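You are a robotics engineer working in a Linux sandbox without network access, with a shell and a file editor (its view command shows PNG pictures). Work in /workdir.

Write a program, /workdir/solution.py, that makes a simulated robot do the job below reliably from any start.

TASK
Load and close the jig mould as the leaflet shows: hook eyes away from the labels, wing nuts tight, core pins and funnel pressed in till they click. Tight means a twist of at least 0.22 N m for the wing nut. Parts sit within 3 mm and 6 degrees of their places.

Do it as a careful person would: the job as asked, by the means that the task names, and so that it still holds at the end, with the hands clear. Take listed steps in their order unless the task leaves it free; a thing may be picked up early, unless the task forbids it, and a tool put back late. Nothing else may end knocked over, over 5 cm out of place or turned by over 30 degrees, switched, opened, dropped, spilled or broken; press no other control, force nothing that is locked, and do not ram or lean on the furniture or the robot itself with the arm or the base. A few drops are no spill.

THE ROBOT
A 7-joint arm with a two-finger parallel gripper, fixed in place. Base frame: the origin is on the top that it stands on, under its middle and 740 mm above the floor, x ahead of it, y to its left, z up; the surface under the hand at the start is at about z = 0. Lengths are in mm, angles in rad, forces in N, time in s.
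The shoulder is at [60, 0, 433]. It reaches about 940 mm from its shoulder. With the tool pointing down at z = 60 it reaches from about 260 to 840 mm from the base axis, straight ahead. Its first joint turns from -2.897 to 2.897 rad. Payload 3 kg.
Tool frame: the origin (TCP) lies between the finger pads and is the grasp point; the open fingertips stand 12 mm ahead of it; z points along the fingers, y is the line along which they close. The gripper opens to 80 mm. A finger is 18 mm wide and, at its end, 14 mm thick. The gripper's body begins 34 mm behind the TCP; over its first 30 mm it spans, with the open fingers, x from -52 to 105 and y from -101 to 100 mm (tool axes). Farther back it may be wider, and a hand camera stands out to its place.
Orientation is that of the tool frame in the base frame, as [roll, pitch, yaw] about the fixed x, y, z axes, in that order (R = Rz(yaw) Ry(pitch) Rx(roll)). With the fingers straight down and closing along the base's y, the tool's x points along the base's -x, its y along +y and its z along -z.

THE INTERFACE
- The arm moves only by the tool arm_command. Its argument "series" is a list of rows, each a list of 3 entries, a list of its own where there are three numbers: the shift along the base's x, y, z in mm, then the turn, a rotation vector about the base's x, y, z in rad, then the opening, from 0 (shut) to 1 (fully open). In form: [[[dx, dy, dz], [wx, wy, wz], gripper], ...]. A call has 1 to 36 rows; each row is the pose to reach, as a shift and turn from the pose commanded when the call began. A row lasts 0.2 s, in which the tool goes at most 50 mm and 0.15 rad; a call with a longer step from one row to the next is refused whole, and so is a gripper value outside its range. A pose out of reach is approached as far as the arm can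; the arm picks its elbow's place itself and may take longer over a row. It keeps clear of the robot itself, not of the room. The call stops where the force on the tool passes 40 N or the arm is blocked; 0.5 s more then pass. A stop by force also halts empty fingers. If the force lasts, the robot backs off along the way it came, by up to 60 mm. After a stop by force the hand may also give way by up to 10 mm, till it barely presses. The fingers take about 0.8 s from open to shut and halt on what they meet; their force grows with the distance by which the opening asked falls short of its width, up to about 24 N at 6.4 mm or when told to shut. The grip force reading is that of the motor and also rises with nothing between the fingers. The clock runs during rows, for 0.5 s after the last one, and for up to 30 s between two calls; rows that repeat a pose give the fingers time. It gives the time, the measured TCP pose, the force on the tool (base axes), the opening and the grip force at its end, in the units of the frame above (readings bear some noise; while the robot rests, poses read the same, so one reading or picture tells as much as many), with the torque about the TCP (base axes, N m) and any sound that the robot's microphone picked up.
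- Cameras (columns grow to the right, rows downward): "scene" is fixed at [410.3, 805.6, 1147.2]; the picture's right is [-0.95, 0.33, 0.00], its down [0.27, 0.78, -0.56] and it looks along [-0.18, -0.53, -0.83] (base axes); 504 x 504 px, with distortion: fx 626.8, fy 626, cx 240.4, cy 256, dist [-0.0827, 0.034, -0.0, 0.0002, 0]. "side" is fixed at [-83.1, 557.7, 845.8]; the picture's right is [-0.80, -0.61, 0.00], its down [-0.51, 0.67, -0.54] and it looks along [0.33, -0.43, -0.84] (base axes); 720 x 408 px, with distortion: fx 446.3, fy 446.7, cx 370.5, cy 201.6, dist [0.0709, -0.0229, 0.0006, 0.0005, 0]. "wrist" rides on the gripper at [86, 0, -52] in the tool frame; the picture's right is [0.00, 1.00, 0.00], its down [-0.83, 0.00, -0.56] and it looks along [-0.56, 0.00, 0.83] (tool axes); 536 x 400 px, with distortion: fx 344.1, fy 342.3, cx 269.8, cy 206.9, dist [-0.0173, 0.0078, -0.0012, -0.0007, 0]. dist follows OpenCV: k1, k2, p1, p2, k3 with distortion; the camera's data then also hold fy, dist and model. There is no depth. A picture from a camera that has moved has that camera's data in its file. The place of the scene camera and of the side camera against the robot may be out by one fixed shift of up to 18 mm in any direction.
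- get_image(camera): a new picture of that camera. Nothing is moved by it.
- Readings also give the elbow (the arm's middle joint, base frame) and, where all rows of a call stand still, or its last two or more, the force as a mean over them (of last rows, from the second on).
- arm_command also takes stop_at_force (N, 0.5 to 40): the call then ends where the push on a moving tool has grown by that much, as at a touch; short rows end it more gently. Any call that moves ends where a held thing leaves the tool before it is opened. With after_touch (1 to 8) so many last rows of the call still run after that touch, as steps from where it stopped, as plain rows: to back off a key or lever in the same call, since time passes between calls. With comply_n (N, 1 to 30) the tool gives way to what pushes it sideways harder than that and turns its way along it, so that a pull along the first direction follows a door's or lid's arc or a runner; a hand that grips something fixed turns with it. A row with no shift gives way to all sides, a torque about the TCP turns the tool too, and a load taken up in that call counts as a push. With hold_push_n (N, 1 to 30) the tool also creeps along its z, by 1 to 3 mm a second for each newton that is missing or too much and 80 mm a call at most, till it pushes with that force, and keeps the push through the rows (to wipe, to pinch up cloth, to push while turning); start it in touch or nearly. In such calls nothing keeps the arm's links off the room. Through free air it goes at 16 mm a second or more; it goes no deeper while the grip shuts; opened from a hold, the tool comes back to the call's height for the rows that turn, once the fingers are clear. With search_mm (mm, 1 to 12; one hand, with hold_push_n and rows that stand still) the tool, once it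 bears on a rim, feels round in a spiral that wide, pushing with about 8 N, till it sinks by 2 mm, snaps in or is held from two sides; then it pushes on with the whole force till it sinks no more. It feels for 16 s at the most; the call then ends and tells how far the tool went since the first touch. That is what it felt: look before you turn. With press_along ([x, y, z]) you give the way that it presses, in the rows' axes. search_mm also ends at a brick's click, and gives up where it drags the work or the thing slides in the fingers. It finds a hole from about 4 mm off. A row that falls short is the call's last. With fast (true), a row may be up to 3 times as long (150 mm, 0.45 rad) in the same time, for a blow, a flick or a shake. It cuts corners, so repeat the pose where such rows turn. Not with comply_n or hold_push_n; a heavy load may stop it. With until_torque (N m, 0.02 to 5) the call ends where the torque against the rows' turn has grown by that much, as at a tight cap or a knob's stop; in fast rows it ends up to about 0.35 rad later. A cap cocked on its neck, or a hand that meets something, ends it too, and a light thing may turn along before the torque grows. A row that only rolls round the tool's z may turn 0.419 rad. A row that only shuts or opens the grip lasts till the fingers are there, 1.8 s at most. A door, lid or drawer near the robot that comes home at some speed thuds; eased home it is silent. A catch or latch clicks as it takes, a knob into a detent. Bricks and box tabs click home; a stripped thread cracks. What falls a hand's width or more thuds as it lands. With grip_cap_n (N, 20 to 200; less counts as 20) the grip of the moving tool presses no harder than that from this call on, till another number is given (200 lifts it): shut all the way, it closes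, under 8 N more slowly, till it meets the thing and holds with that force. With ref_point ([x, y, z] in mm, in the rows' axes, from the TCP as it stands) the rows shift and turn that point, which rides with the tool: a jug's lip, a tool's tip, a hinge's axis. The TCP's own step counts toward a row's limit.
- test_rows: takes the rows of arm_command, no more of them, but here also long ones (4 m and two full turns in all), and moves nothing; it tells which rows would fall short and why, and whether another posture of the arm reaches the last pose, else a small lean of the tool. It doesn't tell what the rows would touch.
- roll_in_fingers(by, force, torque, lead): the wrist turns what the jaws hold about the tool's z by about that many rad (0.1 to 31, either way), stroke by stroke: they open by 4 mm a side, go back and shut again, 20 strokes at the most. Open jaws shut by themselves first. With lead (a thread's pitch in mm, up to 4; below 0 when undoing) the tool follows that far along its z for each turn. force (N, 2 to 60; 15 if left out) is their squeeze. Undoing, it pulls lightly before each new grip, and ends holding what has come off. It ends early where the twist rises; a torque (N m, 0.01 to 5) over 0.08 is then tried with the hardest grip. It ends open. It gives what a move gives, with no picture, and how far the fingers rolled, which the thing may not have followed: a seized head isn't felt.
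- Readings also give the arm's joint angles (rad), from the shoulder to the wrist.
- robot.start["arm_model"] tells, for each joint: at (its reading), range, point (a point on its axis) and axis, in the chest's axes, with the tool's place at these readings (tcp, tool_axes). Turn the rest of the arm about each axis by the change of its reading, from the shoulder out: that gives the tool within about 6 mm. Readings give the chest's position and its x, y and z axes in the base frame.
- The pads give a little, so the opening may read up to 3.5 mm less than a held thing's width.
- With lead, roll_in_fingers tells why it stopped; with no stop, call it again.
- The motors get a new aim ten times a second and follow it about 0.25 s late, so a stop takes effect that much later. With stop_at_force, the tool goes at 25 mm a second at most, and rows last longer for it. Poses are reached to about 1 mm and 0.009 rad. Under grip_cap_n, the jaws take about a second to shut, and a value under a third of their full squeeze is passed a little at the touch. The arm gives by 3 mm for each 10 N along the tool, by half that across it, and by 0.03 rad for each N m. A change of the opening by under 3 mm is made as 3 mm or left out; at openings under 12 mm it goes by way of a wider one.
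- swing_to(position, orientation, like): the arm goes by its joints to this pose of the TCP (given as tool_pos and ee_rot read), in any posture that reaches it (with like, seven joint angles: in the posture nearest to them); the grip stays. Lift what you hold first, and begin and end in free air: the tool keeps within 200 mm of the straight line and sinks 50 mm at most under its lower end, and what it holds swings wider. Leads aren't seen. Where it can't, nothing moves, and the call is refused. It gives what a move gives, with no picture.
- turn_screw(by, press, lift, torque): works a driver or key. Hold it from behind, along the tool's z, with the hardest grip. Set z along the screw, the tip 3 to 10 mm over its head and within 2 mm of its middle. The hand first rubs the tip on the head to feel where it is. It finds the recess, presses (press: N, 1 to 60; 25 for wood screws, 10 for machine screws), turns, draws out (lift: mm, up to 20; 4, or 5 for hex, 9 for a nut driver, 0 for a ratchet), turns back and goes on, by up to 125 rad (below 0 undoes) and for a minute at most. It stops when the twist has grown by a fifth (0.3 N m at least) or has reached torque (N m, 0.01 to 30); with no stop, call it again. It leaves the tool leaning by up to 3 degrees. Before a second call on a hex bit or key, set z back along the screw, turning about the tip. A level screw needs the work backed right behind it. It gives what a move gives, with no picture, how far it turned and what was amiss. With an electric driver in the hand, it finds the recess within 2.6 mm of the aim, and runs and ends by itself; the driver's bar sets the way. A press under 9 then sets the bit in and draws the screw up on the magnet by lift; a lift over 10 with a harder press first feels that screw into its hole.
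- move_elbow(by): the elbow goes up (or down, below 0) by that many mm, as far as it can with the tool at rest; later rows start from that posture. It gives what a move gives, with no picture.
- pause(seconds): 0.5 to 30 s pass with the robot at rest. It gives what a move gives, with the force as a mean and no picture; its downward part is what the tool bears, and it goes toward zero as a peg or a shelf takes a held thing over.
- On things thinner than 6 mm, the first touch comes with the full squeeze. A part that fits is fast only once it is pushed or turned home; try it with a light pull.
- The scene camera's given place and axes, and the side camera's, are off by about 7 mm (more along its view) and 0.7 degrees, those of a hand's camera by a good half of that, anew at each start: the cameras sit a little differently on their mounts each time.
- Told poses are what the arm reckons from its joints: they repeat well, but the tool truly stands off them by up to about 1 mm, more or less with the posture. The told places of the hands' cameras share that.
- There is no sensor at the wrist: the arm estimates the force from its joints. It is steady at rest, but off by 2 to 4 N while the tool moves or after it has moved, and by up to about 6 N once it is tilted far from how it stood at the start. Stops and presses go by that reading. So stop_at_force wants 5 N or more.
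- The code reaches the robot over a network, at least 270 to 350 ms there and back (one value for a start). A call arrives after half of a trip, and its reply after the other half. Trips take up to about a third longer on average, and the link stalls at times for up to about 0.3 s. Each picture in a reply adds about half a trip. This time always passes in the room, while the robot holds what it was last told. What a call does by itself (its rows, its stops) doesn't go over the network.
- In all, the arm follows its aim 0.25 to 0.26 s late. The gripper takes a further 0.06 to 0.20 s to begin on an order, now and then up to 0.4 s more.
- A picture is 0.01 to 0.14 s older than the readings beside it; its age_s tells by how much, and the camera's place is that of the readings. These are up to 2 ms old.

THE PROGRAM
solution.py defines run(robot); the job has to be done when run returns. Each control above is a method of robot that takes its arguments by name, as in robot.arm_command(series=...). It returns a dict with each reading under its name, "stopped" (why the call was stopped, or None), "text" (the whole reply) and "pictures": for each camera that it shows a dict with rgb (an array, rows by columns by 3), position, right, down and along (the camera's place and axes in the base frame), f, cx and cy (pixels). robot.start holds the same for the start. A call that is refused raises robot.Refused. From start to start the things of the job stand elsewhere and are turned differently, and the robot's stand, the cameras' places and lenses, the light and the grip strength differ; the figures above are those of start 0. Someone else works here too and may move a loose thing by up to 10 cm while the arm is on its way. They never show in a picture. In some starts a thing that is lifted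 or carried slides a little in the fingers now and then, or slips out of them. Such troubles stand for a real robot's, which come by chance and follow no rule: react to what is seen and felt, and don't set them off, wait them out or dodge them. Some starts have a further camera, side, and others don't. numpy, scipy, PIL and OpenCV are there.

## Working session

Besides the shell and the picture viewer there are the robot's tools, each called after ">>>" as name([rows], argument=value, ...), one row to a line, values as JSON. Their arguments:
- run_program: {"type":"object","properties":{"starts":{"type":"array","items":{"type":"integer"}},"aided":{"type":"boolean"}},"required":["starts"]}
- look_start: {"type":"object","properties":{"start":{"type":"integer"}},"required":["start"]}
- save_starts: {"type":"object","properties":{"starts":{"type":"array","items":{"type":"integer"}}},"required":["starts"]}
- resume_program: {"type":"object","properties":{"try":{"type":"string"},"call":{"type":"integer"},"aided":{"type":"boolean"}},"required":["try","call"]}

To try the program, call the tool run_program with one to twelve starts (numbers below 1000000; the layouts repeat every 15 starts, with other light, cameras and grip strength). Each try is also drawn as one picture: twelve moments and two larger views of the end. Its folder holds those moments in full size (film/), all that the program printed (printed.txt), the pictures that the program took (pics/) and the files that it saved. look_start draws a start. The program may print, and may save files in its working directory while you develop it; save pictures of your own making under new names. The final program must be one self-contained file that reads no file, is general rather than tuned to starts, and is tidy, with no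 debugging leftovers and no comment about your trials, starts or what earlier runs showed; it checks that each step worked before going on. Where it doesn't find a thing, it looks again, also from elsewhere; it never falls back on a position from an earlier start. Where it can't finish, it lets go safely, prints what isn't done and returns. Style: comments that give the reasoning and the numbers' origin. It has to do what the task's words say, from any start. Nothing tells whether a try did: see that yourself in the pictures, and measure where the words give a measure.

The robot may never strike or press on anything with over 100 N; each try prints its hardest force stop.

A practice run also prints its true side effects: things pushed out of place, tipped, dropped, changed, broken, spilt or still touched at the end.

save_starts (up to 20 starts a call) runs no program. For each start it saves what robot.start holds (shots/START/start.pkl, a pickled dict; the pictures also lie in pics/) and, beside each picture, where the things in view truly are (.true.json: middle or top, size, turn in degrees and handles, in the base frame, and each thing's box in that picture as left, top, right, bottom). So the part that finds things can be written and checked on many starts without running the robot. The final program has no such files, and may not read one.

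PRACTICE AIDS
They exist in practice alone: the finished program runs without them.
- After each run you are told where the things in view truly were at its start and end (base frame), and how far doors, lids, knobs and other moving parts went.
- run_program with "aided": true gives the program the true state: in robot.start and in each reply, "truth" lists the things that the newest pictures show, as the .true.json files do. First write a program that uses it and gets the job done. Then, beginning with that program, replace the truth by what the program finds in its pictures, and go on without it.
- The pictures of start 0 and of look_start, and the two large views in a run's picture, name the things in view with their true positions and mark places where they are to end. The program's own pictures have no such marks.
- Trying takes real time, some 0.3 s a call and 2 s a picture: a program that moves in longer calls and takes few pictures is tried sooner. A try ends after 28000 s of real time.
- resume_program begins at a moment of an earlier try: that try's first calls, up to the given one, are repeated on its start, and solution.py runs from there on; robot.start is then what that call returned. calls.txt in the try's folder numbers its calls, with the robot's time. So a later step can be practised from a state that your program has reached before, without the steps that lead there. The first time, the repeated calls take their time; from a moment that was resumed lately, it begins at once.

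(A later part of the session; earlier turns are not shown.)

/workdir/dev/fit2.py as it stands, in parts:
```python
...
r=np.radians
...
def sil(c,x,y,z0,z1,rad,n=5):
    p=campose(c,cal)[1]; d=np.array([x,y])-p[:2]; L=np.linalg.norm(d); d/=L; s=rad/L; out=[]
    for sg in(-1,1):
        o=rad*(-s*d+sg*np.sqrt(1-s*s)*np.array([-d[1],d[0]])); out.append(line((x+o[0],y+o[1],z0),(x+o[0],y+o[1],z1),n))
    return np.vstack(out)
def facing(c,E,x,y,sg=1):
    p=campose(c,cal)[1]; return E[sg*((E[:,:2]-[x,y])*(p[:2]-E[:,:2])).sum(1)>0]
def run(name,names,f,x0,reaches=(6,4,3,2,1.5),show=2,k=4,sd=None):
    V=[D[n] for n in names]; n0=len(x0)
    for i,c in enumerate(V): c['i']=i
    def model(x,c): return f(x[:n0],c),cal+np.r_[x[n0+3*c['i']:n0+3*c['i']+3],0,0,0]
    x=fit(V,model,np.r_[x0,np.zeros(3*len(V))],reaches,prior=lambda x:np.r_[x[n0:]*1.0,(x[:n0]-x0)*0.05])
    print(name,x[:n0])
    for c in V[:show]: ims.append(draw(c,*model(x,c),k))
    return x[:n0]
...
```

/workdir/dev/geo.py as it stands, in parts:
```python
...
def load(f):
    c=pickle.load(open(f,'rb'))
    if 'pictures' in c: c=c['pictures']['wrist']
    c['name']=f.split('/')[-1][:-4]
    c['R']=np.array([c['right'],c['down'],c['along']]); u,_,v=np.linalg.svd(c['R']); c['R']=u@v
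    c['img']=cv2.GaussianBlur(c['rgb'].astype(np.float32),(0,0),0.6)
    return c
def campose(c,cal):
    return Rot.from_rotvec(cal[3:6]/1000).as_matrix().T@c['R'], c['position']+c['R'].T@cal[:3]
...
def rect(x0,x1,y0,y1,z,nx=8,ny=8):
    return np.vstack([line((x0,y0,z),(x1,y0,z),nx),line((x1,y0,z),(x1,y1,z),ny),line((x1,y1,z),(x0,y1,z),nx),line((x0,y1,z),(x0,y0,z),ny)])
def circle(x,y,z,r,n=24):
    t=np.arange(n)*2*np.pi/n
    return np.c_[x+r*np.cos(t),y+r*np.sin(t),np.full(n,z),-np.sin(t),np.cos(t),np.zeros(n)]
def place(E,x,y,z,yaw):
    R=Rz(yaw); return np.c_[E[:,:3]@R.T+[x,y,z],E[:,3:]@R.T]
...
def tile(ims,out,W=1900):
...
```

```bash
cd /workdir; cat dev/d5.py; cat dev/fit2.py; cat dev/kin.py; cat dev/mont.py; ls runs; ls runs/005_start0 | head -100
```

```text
import sys; sys.path.insert(0,'/workdir/dev')
from geo import *
D={c['name']:c for c in [load(f) for f in sorted(glob.glob('/workdir/runs/005_start0/*.pkl'))]}
for n in ('basea','baseb','hooks','block','ins','wash','nuts','cover'): D[n]=load(f'/workdir/runs/002_start0/{n}.pkl')
cal=np.load('/workdir/dev/x0.npy')[:6]
import sys; sys.path.insert(0,'/workdir/dev')
from d5 import *
r=np.radians
ims=[]
def sil(c,x,y,z0,z1,rad,n=5):
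    p=campose(c,cal)[1]; d=np.array([x,y])-p[:2]; L=np.linalg.norm(d); d/=L; s=rad/L; out=[]
    for sg in(-1,1):
        o=rad*(-s*d+sg*np.sqrt(1-s*s)*np.array([-d[1],d[0]])); out.append(line((x+o[0],y+o[1],z0),(x+o[0],y+o[1],z1),n))
    return np.vstack(out)
def facing(c,E,x,y,sg=1):
    p=campose(c,cal)[1]; return E[sg*((E[:,:2]-[x,y])*(p[:2]-E[:,:2])).sum(1)>0]
def run(name,names,f,x0,reaches=(6,4,3,2,1.5),show=2,k=4,sd=None):
    V=[D[n] for n in names]; n0=len(x0)
    for i,c in enumerate(V): c['i']=i
    def model(x,c): return f(x[:n0],c),cal+np.r_[x[n0+3*c['i']:n0+3*c['i']+3],0,0,0]
    x=fit(V,model,np.r_[x0,np.zeros(3*len(V))],reaches,prior=lambda x:np.r_[x[n0:]*1.0,(x[:n0]-x0)*0.05])
    print(name,x[:n0])
    for c in V[:show]: ims.append(draw(c,*model(x,c),k))
    return x[:n0]
if __name__=='__main__':
  def cover(x,c):
    E=[rect(-130,130,-x[4],x[4],0,16,6)]+[circle(s*x[5],x[6],0,x[7]) for s in(-1,1)]+[circle(s*x[8],x[9],0,x[10]) for s in(-1,1)]+[circle((k-1.5)*48+x[11],x[12],0,x[13],10) for k in range(4)]+[circle(x[14],x[15],x[16],x[17]),circle(x[14],x[15],x[16],x[18])]
    return place(np.vstack(E),x[0],x[1],x[2],r(x[3]))
  run('cover',['cv2','cv0','cv1','cv3','cover'],cover,[421,62,12,-87,38,113,24,6.5,113,-18,5,-4,22,2.2,0,-6,20,15,6],k=3)
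  def ins(x,c):
    w,L,a,b,rw,r0,r1,py,pr,pz=x[4:]
    E=[line((-w,L,0),(w,L,0),8),line((-w,-L,0),(w,-L,0),8)]+[line((s*w,y0,0),(s*w,y1,0),8) for s in(-1,1) for y0,y1 in((-L,a),(b,L))]+[line((s*rw,y0,0),(s*rw,y1,0),6) for s in(-1,1) for y0,y1 in((r0,a),(b,r1))]
    E+=[line((-rw,y,0),(rw,y,0),6) for y in(r0,r1)]+[line((s*rw,y,0),(s*w,y,0),2,0.35) for s in(-1,1) for y in(a,b)]+[circle(0,py,pz,pr)]
    return place(np.vstack(E),x[0],x[1],x[2],r(x[3]))
  run('ins',['in0','in1','in2','in3','in4','ins'],ins,[388,281,18,-69,16,36,-3,15,11.5,-31.5,29,-20,6,0],(4,3,2,1.5),4)
  run('ins',['ws2','wash','pl0','pl1'],ins,[176,350,18,-70,16,36,-3,15,11.5,-31.5,29,-20,6,0],(4,3,2,1.5),1)
  def wash(x,c): return np.vstack([circle(x[0],x[1],x[2],x[3]),circle(x[0],x[1],x[2],x[4])])
  run('washer',['ws0','ws1','ws2','wash'],wash,[190,421,8,10.5,4.5],(4,3,2,1.5),3)
  def stud(x,c): return np.vstack([circle(x[0],x[1],x[2],x[3]),sil(c,x[0],x[1],28,45,x[4]),sil(c,x[0],x[1],50,61,x[5])])
  run('stud',['b20','b21','b30','basea','pl0'],stud,[227,178,63,3.5,3.8,4],(4,3,2,1.5),4,6)
  run('stud',['b00','b01','b32','baseb'],stud,[227,-48,63,3.5,3.8,4],(4,3,2,1.5),3,6)
  tile(ims,'/workdir/view/m1.png')
import numpy as np, pickle
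from scipy.spatial.transform import Rotation as Rot
from scipy.optimize import least_squares
st=pickle.load(open('/workdir/shots/0/start.pkl','rb'))
M=st['arm_model']; C=np.array(st['chest position'])
AT=np.array(M['at']); RG=np.array(M['range']); PT=np.array(M['point'])+C; AX=np.array(M['axis']); AX/=np.linalg.norm(AX,axis=1)[:,None]
def fk(q,all=False):
    R=np.eye(3); t=np.zeros(3); pts=[];axs=[]
    for i in range(7):
        pts.append(R@PT[i]+t); axs.append(R@AX[i])
        Ri=Rot.from_rotvec(AX[i]*(q[i]-AT[i])).as_matrix()
        t=R@(PT[i]-Ri@PT[i])+t; R=R@Ri
    p=R@(np.array(M['tcp'])+C)+t; Rt=R@np.array(M['tool_axes']).T
    return (p,Rt,np.array(pts),np.array(axs)) if all else (p,Rt)
def down(yaw=0.0, lean=0.0):
    R0=np.array([[-1,0,0],[0,1,0],[0,0,-1.0]])
    return Rot.from_euler('z',yaw).as_matrix()@R0@Rot.from_euler('y',lean).as_matrix()
def ik(p,R,q0,w=0.5,margin=0.03):
    def f(q):
        pp,RR=fk(q)
        return np.r_[pp-p,300*Rot.from_matrix(RR@R.T).as_rotvec(),w*(q-q0)]
    q0=np.array(q0,float)
    s=least_squares(f,np.clip(q0,RG[:,0]+margin+1e-3,RG[:,1]-margin-1e-3),bounds=(RG[:,0]+margin,RG[:,1]-margin))
    return s.x,np.linalg.norm(s.fun[:6])
if __name__=='__main__':
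    for q,p in [([-0.853, -0.442, 0.251, 2.894, 0.162, 0.684, -0.75],[329.7, -199.8, 299.7]),([2.353, 0.88, -2.032, 2.852, 0.93, 1.033, -0.487],[379.4, 59.7, 300.8]),([-1.353, -0.864, 1.955, 2.951, 1.461, 0.969, -0.892],[259.8, 0.5, 122.4])]:
        print(fk(q)[0]-p)
    np.set_printoptions(precision=2,suppress=True,linewidth=150)
    for y in (-50,0,65,180):
      for z in (30,60,100,140,200):
        out=[]
        for q0 in ([0,0.3,0,2.8,0,0,0],[-1.3,-0.6,1.9,2.9,1.4,0.6,-0.8],[1.3,-0.6,-1.9,2.9,-1.4,0.6,0.8]):
            q,e=ik(np.array([230,y,z]),down(),q0); P=fk(q,True)[2]
            out.append(f'{q} e{e:.1f} el{P[3].round()}')
        print(y,z,*out,sep='\n    ')
import cv2,sys,numpy as np
def mont(out,files,cols=2,scale=1.5,rot=False,label=True):
    ims=[]
    for f in files:
        im=cv2.imread(f)
        if rot: im=im[::-1,::-1]
        im=cv2.resize(im,None,fx=scale,fy=scale,interpolation=cv2.INTER_CUBIC)
        if label: cv2.putText(im,f.split('/')[-1],(5,15),0,0.5,(0,255,255),1)
        ims.append(im)
    h=max(i.shape[0] for i in ims); w=max(i.shape[1] for i in ims)
    ims=[np.pad(i,((0,h-i.shape[0]),(0,w-i.shape[1]),(0,0))) for i in ims]
    while len(ims)%cols: ims.append(np.zeros_like(ims[0]))
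    cv2.imwrite(out,np.vstack([np.hstack(ims[i:i+cols]) for i in range(0,len(ims),cols)]))
if __name__=='__main__':
    mont(sys.argv[1],sys.argv[5:],int(sys.argv[2]),float(sys.argv[3]),sys.argv[4]=='r')
002_start0
003_start11
004_start0
005_start0
006_start0
b00.pkl
b00.png
b01.pkl
b01.png
b02.pkl
b02.png
b10.pkl
b10.png
b11.pkl
b11.png
b12.pkl
b12.png
b20.pkl
b20.png
b21.pkl
b21.png
b22.pkl
b22.png
b30.pkl
b30.png
b31.pkl
b31.png
b32.pkl
b32.png
blk0.pkl
blk0.png
blk1.pkl
blk1.png
blk2.pkl
blk2.png
blk3.pkl
blk3.png
blk4.pkl
blk4.png
blk5.pkl
blk5.png
calls.txt
cv0.pkl
cv0.png
cv1.pkl
cv1.png
cv2.pkl
cv2.png
cv3.pkl
cv3.png
film
film.png
hk0.pkl
hk0.png
hk1.pkl
hk1.png
hk2.pkl
hk2.png
in0.pkl
in0.png
in1.pkl
in1.png
in2.pkl
in2.png
in3.pkl
in3.png
in4.pkl
in4.png
nt0.pkl
nt0.png
nt1.pkl
nt1.png
nt2.pkl
nt2.png
nt3.pkl
nt3.png
nt4.pkl
nt4.png
pics
pl0.pkl
pl0.png
pl1.pkl
pl1.png
pl2.pkl
pl2.png
printed.txt
solution.py
ws0.pkl
ws0.png
ws1.pkl
ws1.png
ws2.pkl
ws2.png
```

View /workdir/start0/pics/000_scene.png

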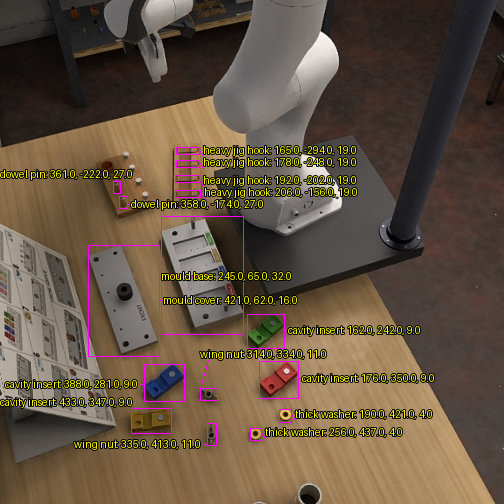

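```bash
cd /workdir; R=runs/005_start0; python3 dev/mont.py view/m1.png 3 1.2 r $R/blk0.png $R/blk1.png $R/blk2.png $R/blk3.png $R/blk4.png $R/blk5.png; python3 dev/mont.py view/m2.png 3 1.2 r $R/nt0.png $R/nt1.png $R/nt2.png $R/nt3.png $R/nt4.png $R/hk0.png; cat $R/solution.py | tail -50
```

```text
def rpy(R): return list(map(float,Rot.from_matrix(R).as_euler('xyz')))
def yawof(R): return np.arctan2(-R[0,1],R[1,1])
def _turn(s,p,yaw0,yaw1,l0,l1):
    """go by yaw/lean interpolation"""
    p0=s.p; R0=s.R; n=int(np.ceil(max(np.linalg.norm(p-p0)/40,(abs(yaw1-yaw0)+abs(l1-l0))/0.13,1)))
    rows=[[list(map(float,(p-p0)*k/n)),list(map(float,Rot.from_matrix(down(yaw0+(yaw1-yaw0)*k/n,l0+(l1-l0)*k/n)@R0.T).as_rotvec())),s.g] for k in range(1,n+1)]
    s.last=s.r.arm_command(series=rows)
    print('turn',np.round(p),round(yaw1,2),round(l1,2),'err',np.round(np.linalg.norm(s.p-p),1),round(Rot.from_matrix(s.R@down(yaw1,l1).T).magnitude(),3),s.last['stopped'],s.last['time_s'],s.last['joint angles'])
def mv(s,p,yaw,lean=0):
    p=np.array(p,float)
    if not hasattr(s,'yaw'): s.yaw=0; s.lean=0
    m=int(np.ceil(max(abs(yaw-s.yaw)/2.5,1e-9))); p0=s.p; y0=s.yaw; l0=s.lean
    for k in range(1,m+1):
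        y=y0+(yaw-y0)*k/m; l=l0+(lean-l0)*k/m
        _turn(s,p0+(p-p0)*k/m,s.yaw,y,s.lean,l); s.yaw=y; s.lean=l
Arm.mv=mv
def shot(s,name,cam='wrist'):
    r=s.r.get_image(camera=cam); c=r['pictures'][cam]
    c.update(tool_pos=s.last['tool_pos'],ee_rot=s.last['ee_rot'],q=s.last['joint angles'],width=s.last['width'])
    pickle.dump(c,open(f'{name}.pkl','wb')); cv2.imwrite(f'{name}.png',c['rgb'][:,:,::-1]); return r
Arm.shot=shot
def see(s,name,t,d,yaw,lean,hi=None):
    p,R=s.lookat(t,d,yaw,lean)
    if hi is not None:
        s.mv([s.p[0],s.p[1],max(hi,s.p[2])],s.yaw,s.lean); s.mv([p[0],p[1],max(hi,p[2])],yaw,lean)
    s.mv(p,yaw,lean); s.shot(name)
Arm.see=see
def run(robot):
    a=Arm(robot); pi=np.pi
    a.mv([330,-220,160],0)
    k=0
    def group(nm,t,views,hi=140):
        for i,(d,y,l) in enumerate(views): a.see(f'{nm}{i}',t,d,y,l,hi)
    group('blk',[335,-220,25],[(190,0,0.5),(170,0,-0.1),(200,0.9,0.1),(200,1.6,0.0),(200,2.4,0.0),(200,2.4,-0.4)])
    group('hk',[185,-250,20],[(170,2.3,0.0),(150,1.5,0.3),(180,1.6,-0.3)])
    a.mv([330,-200,140],2.4)
    a.mv([330,0,130],pi)
    for i,y in enumerate([-30,65,160]):
        for j,(x,z,l) in enumerate([(290,120,0),(250,85,0),(330,110,-0.35)]):
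            a.mv([x,y,z],pi,l); a.shot(f'b{i}{j}')
    a.mv([300,160,120],pi)
    a.mv([290,160,100],pi/2); a.shot('b30')
    a.mv([290,60,100],pi/2); a.shot('b31')
    a.mv([290,-20,100],pi/2); a.shot('b32')
    a.mv([330,60,130],pi/2)
    group('cv',[421,62,12],[(230,pi/2,0.2),(220,pi/2,-0.2),(230,0,0.3),(200,0,-0.2)])
    group('in',[400,300,10],[(150,0,0.5),(150,0.4,0),(170,1.57,0),(170,2.0,-0.3),(170,pi,0.1)])
    group('nt',[325,375,10],[(150,pi,0),(140,2.4,-0.3),(140,1.2,0.5),(150,0.6,-0.3),(140,0,0)])
    group('ws',[210,400,5],[(140,0,0.4),(140,1.2,0),(160,1.57,-0.4)])
    group('pl',[150,220,90],[(250,pi,0),(250,3.8,0),(250,4.5,0)],200)
```

View /workdir/view/m1.png

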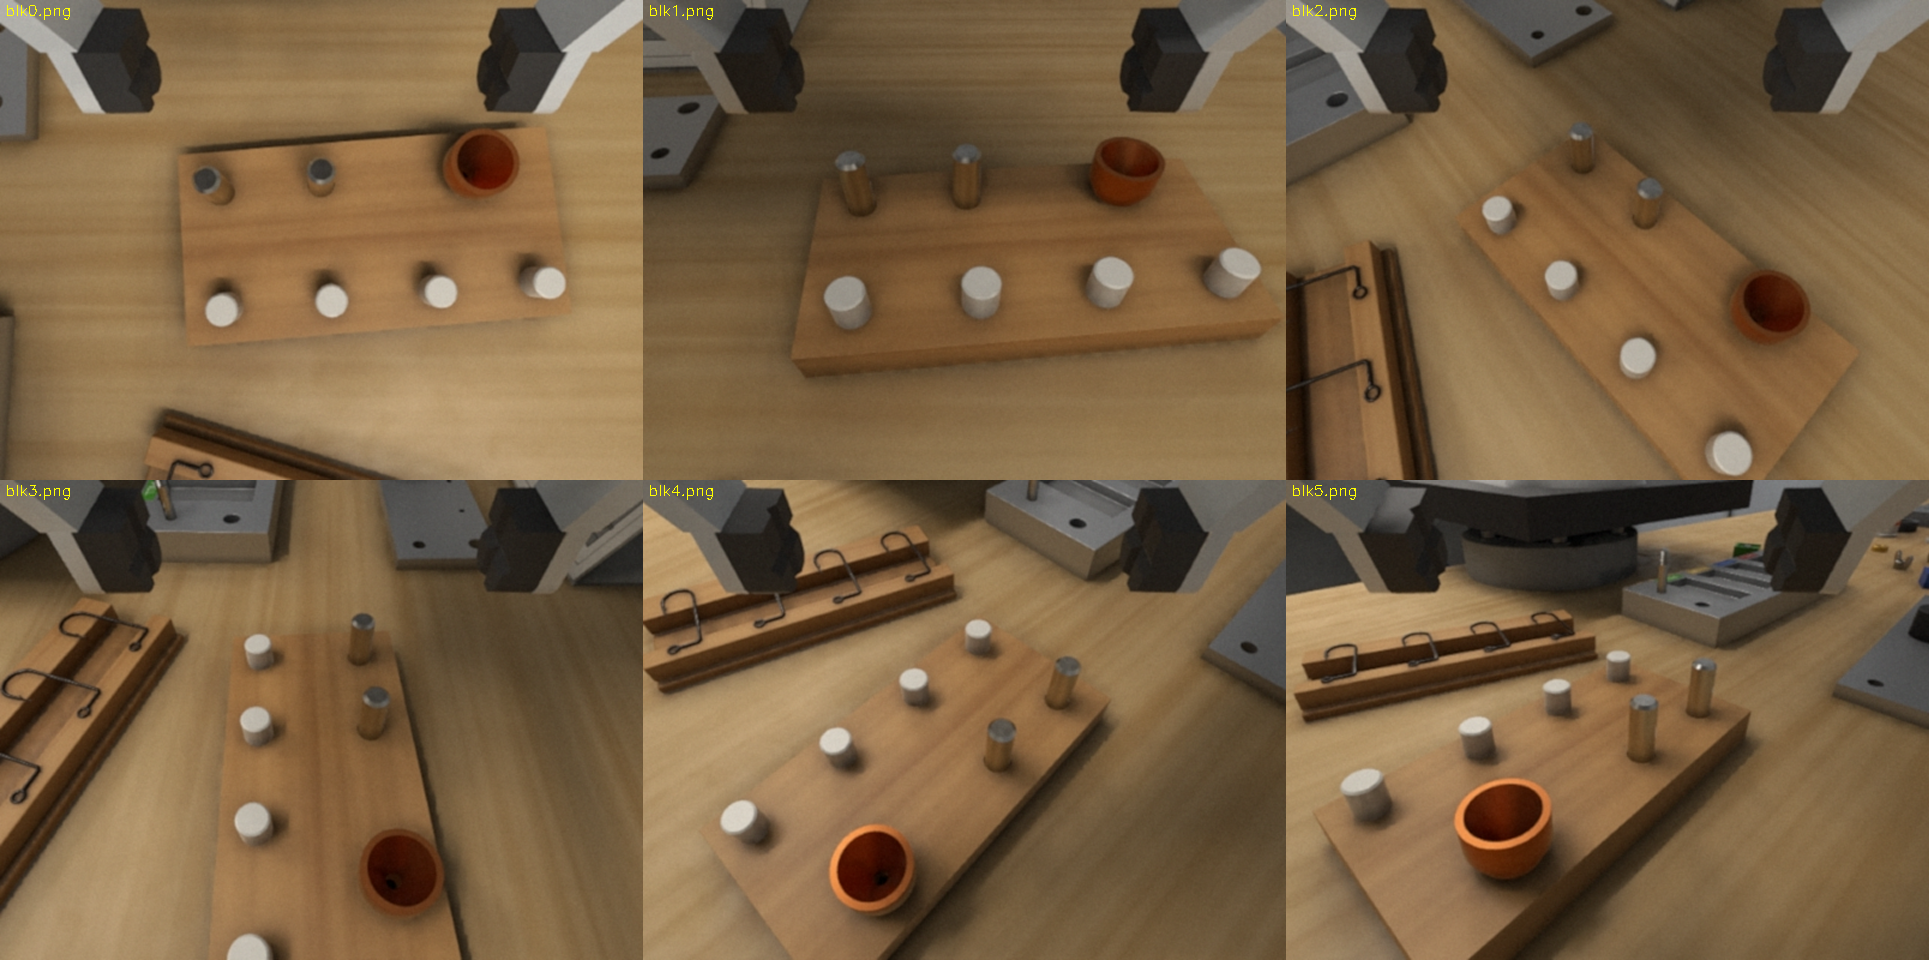

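View /workdir/view/m2.png

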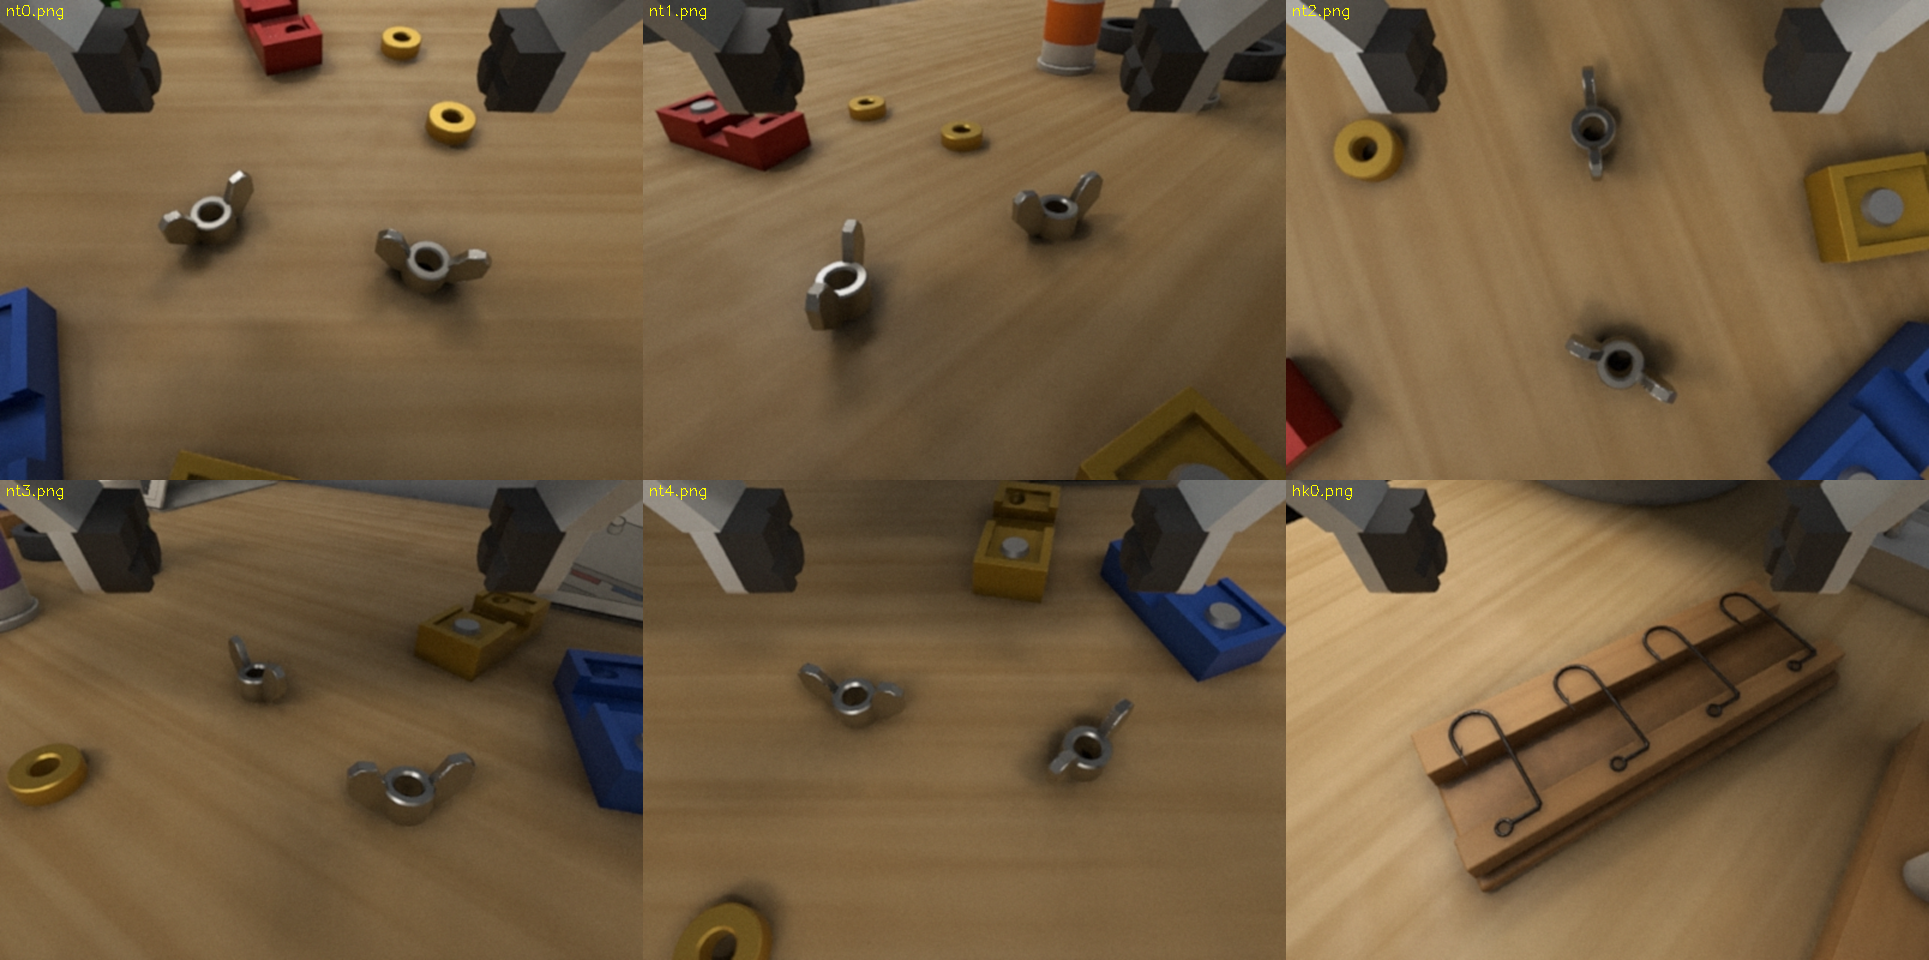

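```bash
cd /workdir; cat > dev/fit3.py <<'E'
import sys; sys.path.insert(0,'/workdir/dev')
from fit2 import *
B=['blk0','blk1','blk2','blk3','blk4','blk5']
def blk(x,c): return place(rect(-x[4],x[4],-x[5],x[5],0,14,8),x[0],x[1],x[2],r(x[3]))
run('block',B,blk,[336,-246,20,-85,90,45],(10,6,4,3,2,1.5),2,2)
for p in [(303,-178),(307,-226),(311,-274),(315,-322)]:
    def pin(x,c): return np.vstack([circle(x[0],x[1],x[2],x[3]),sil(c,x[0],x[1],23,x[2]-2,x[4]),facing(c,circle(x[0],x[1],x[5],x[4]),x[0],x[1])])
    run('pin',B,pin,[*p,33,6.5,7,21],(4,3,2,1.5),2,5)
for p in [(358,-174),(361,-222)]:
    def dw(x,c): return np.vstack([circle(x[0],x[1],x[2],x[3]),sil(c,x[0],x[1],23,x[2]-3,x[4])])
    run('dowel',B,dw,[*p,47,5,6],(4,3,2,1.5),3,5)
def fun(x,c): return np.vstack([circle(x[0],x[1],x[2],x[3]),circle(x[0],x[1],x[2],x[4])])
run('funnel',B,fun,[368,-294,42,15,12.5],(8,5,4,3,2,1.5),6,5)
tile(ims,'/workdir/view/m1.png')
E
python3 dev/fit3.py; python3 - <<'E'
import json
for k in (0,):
    import glob
    for f in glob.glob(f'/workdir/shots/{k}/pics/*.true.json'):
        t=json.load(open(f)); 
        for o in (t if isinstance(t,list) else t.get('things',t)):
            print({a:b for a,b in o.items() if a!='box'})
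        break
E
```

```text
n [41, 36, 38, 34, 38, 34] mad [0.11 0.19 0.12 0.08 0.12 0.08]
block [ 337.99 -246.04   17.61  -85.39   90.51   46.03]
{'name': 'mould base', 'centre': [245.0, 65.0, 32.0], 'size': [260.0, 104.0, 63.0], 'yaw': -90.0, 'tilt': 0, 'foot_top_z': [0.0, 63.0]}
{'name': 'cavity insert', 'centre': [176.0, 350.0, 9.0], 'size': [32.0, 72.0, 18.0], 'yaw': -70.0, 'tilt': 0, 'foot_top_z': [0.0, 18.0]}
{'name': 'heavy jig hook', 'centre': [206.0, -156.0, 19.0], 'size': [21.0, 56.0, 3.0], 'yaw': -107.0, 'tilt': 0, 'foot_top_z': [18.0, 21.0]}
{'name': 'cavity insert', 'centre': [388.0, 281.0, 9.0], 'size': [32.0, 72.0, 18.0], 'yaw': -69.0, 'tilt': 0, 'foot_top_z': [0.0, 18.0]}
{'name': 'heavy jig hook', 'centre': [192.0, -202.0, 19.0], 'size': [21.0, 56.0, 3.0], 'yaw': -107.0, 'tilt': 0, 'foot_top_z': [18.0, 21.0]}
{'name': 'cavity insert', 'centre': [433.0, 347.0, 9.0], 'size': [32.0, 72.0, 18.0], 'yaw': -102.0, 'tilt': 0, 'foot_top_z': [0.0, 18.0]}
{'name': 'heavy jig hook', 'centre': [178.0, -248.0, 19.0], 'size': [21.0, 56.0, 3.0], 'yaw': -107.0, 'tilt': 0, 'foot_top_z': [18.0, 21.0]}
{'name': 'cavity insert', 'centre': [162.0, 242.0, 9.0], 'size': [32.0, 72.0, 18.0], 'yaw': -67.0, 'tilt': 0, 'foot_top_z': [0.0, 18.0]}
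{'name': 'heavy jig hook', 'centre': [165.0, -294.0, 19.0], 'size': [21.0, 56.0, 3.0], 'yaw': -107.0, 'tilt': 0, 'foot_top_z': [18.0, 21.0]}
{'name': 'dowel pin', 'centre': [358.0, -174.0, 27.0], 'size': [12.0, 12.0, 40.0], 'yaw': -85.0, 'tilt': 0, 'foot_top_z': [7.0, 47.0]}
{'name': 'dowel pin', 'centre': [361.0, -222.0, 27.0], 'size': [12.0, 12.0, 40.0], 'yaw': -85.0, 'tilt': 0, 'foot_top_z': [7.0, 47.0]}
{'name': 'mould cover', 'centre': [421.0, 62.0, 16.0], 'size': [260.0, 76.0, 32.0], 'yaw': -87.0, 'tilt': 0, 'foot_top_z': [0.0, 32.0]}
{'name': 'thick washer', 'centre': [190.0, 421.0, 4.0], 'size': [22.0, 22.0, 8.0], 'yaw': -96.0, 'tilt': 0, 'foot_top_z': [0.0, 8.0]}
{'name': 'thick washer', 'centre': [256.0, 437.0, 4.0], 'size': [22.0, 22.0, 8.0], 'yaw': -118.0, 'tilt': 0, 'foot_top_z': [0.0, 8.0]}
{'name': 'wing nut', 'centre': [314.0, 334.0, 11.0], 'size': [38.0, 16.0, 21.0], 'yaw': -49.0, 'tilt': 0, 'foot_top_z': [0.0, 21.0]}
{'name': 'wing nut', 'centre': [335.0, 413.0, 11.0], 'size': [38.0, 16.0, 21.0], 'yaw': -106.0, 'tilt': 0, 'foot_top_z': [0.0, 21.0]}Traceback (most recent call last):
  File "/workdir/dev/fit3.py", line 8, in <module>
    run('pin',B,pin,[*p,33,6.5,7,21],(4,3,2,1.5),2,5)
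    ~~~^^^^^^^^^^^^^^^^^^^^^^^^^^^^^^^^^^^^^^^^^^^^^^
  File "/workdir/dev/fit2.py", line 16, in run
    x=fit(V,model,np.r_[x0,np.zeros(3*len(V))],reaches,prior=lambda x:np.r_[x[n0:]*1.0,(x[:n0]-x0)*0.05])
  File "/workdir/dev/geo.py", line 68, in fit
    s=least_squares(res,x,loss='cauchy',f_scale=max(0.3,reach/5),x_scale='jac',max_nfev=15); x=s.x
    return func(*args, **kwargs)
    result = trf(vector_fun.fun, vector_fun.jac, x0, f0, J0, lb, ub, ftol, xtol,
                 gtol, max_nfev, x_scale, loss_function, tr_solver,
                 tr_options.copy(), verbose, callback=callback_wrapped)
    return trf_no_bounds(
        fun, jac, x0, f0, J0, ftol, xtol, gtol, max_nfev, x_scale,
        loss_function, tr_solver, tr_options, verbose, callback=callback)
    f_new = fun(x_new)
    self._update_fun()
    ~~~~~~~~~~~~~~~~^^
    self.f = self.fun_wrapped(xp_copy(self.x))
             ~~~~~~~~~~~~~~~~^^^^^^^^^^^^^^^^^
    return np.atleast_1d(self.fun(x))
                         ~~~~~~~~^^^
    return self.f(x, *self.args, **self.kwargs)
           ~~~~~~^^^^^^^^^^^^^^^^^^^^^^^^^^^^^^
  File "/workdir/dev/geo.py", line 65, in res
    E,cal=model(x,c); out.append(((proj(c,E[:,:3],cal)-uv)*n).sum(1)[ok])
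                                   ~~~~~~~~~~~~~~~~~~~^~~
ValueError: operands could not be broadcast together with shapes (45,2) (44,2) 
```

View /workdir/view/m1.png

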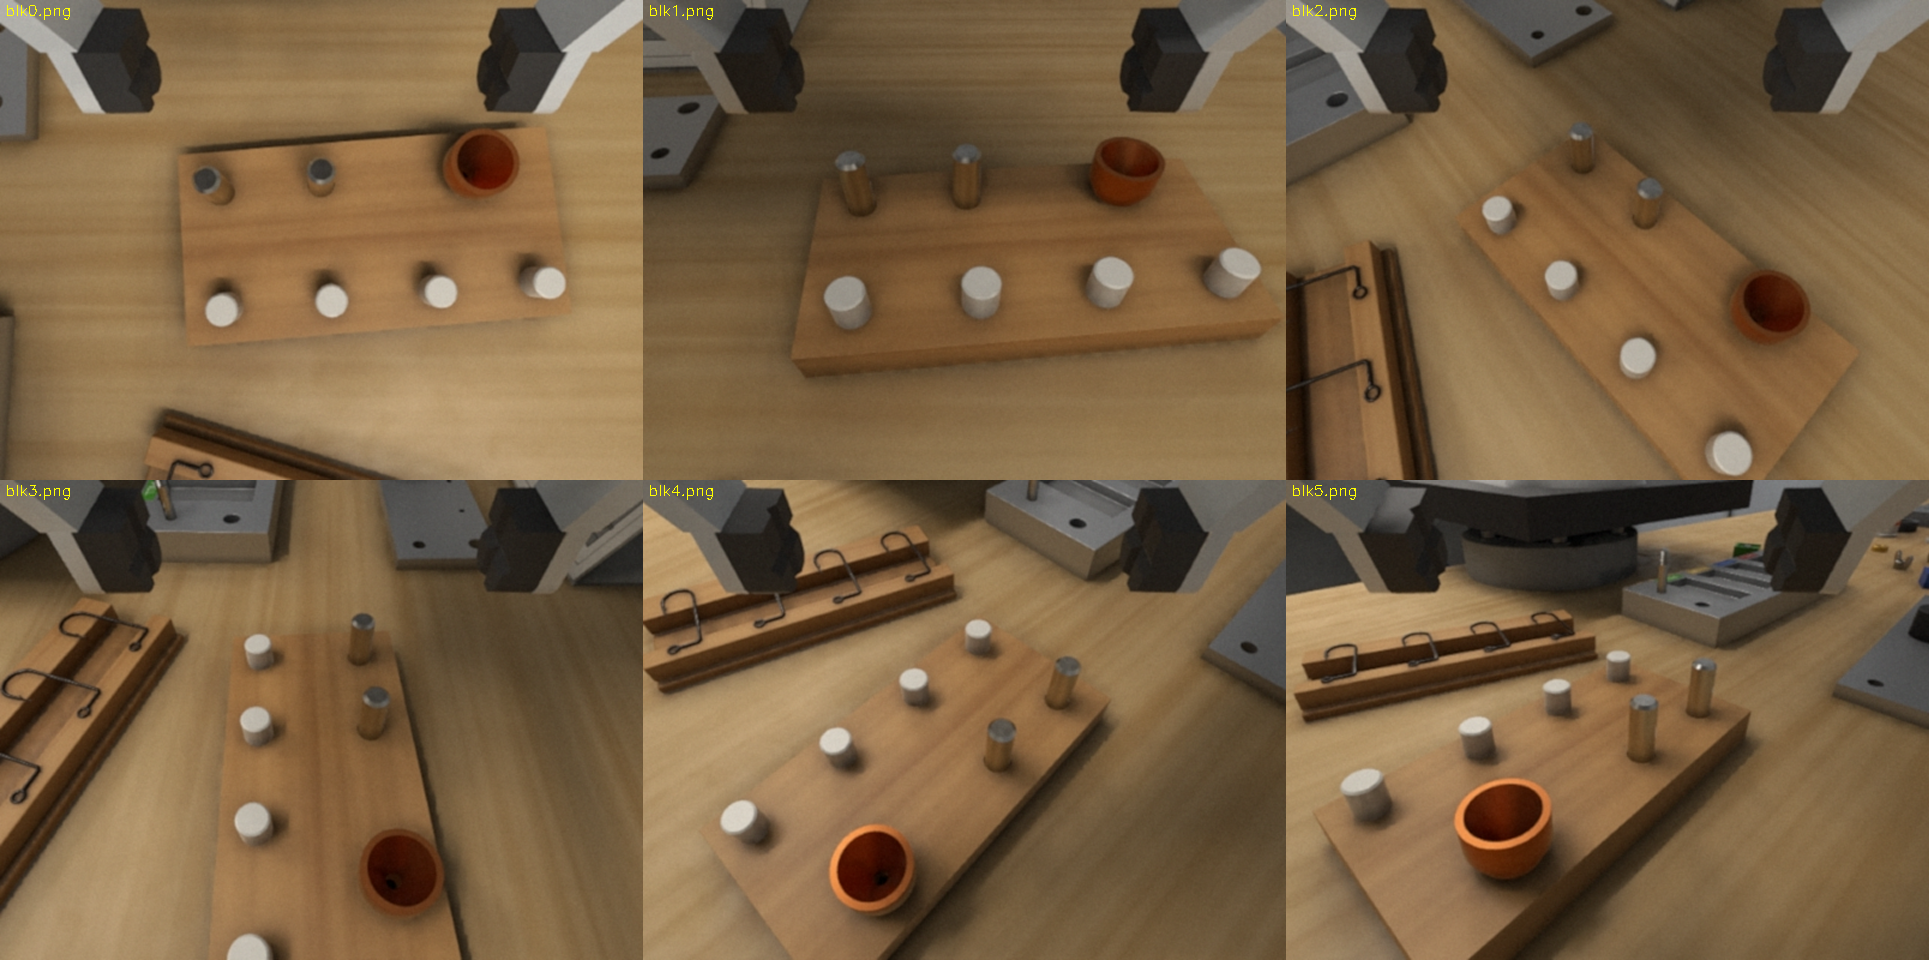

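```bash
cd /workdir; python3 - <<'E'
s=open('dev/fit3.py').read()
s=s.replace("B=['blk0'","""def arc(c,x,y,z,rad,n=9,sg=1,span=1.2):
    p=campose(c,cal)[1]; t=np.arctan2(sg*(p[1]-y),sg*(p[0]-x))+np.linspace(-span,span,n)
    return np.c_[x+rad*np.cos(t),y+rad*np.sin(t),np.full(n,z),-np.sin(t),np.cos(t),np.zeros(n)]
B=['blk0'""").replace("facing(c,circle(x[0],x[1],x[5],x[4]),x[0],x[1])","arc(c,x[0],x[1],x[5],x[4])").replace("[*p,33,6.5,7,21]","[*p,33,6.5,7,18]")
open('dev/fit3.py','w').write(s)
E
python3 dev/fit3.py
```

```text
n [41, 36, 38, 34, 38, 34] mad [0.11 0.19 0.12 0.08 0.12 0.08]
block [ 337.99 -246.04   17.61  -85.39   90.51   46.03]
n [41, 43, 42, 41, 41, 41] mad [0.17 0.19 0.13 0.17 0.22 0.32]
pin [ 302.87 -178.65   32.17    6.96    6.96   18.38]
n [43, 43, 41, 43, 40, 42] mad [0.16 0.25 0.15 0.18 0.32 0.28]
pin [ 306.67 -226.5    32.1     6.93    6.79   17.98]
n [43, 43, 42, 42, 39, 42] mad [0.22 0.25 0.07 0.16 0.57 0.34]
pin [ 310.53 -274.37   32.1     6.92    6.83   18.6 ]
n [40, 41, 41, 17, 41, 38] mad [0.17 0.28 0.16 0.21 0.25 0.28]
pin [ 314.33 -322.27   32.03    6.94    6.83   16.31]
n [32, 29, 31, 34, 32, 33] mad [0.17 0.12 0.19 0.17 0.07 0.13]
dowel [ 357.94 -174.2    46.87    4.47    5.84]
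n [32, 30, 27, 33, 32, 34] mad [0.15 0.23 0.28 0.24 0.32 0.14]
dowel [ 361.75 -222.09   46.84    4.45    5.86]
n [38, 42, 40, 36, 48, 48] mad [0.39 0.28 0.39 0.4  0.04 0.04]
funnel [ 367.47 -295.1    38.97   13.49   13.49]
```

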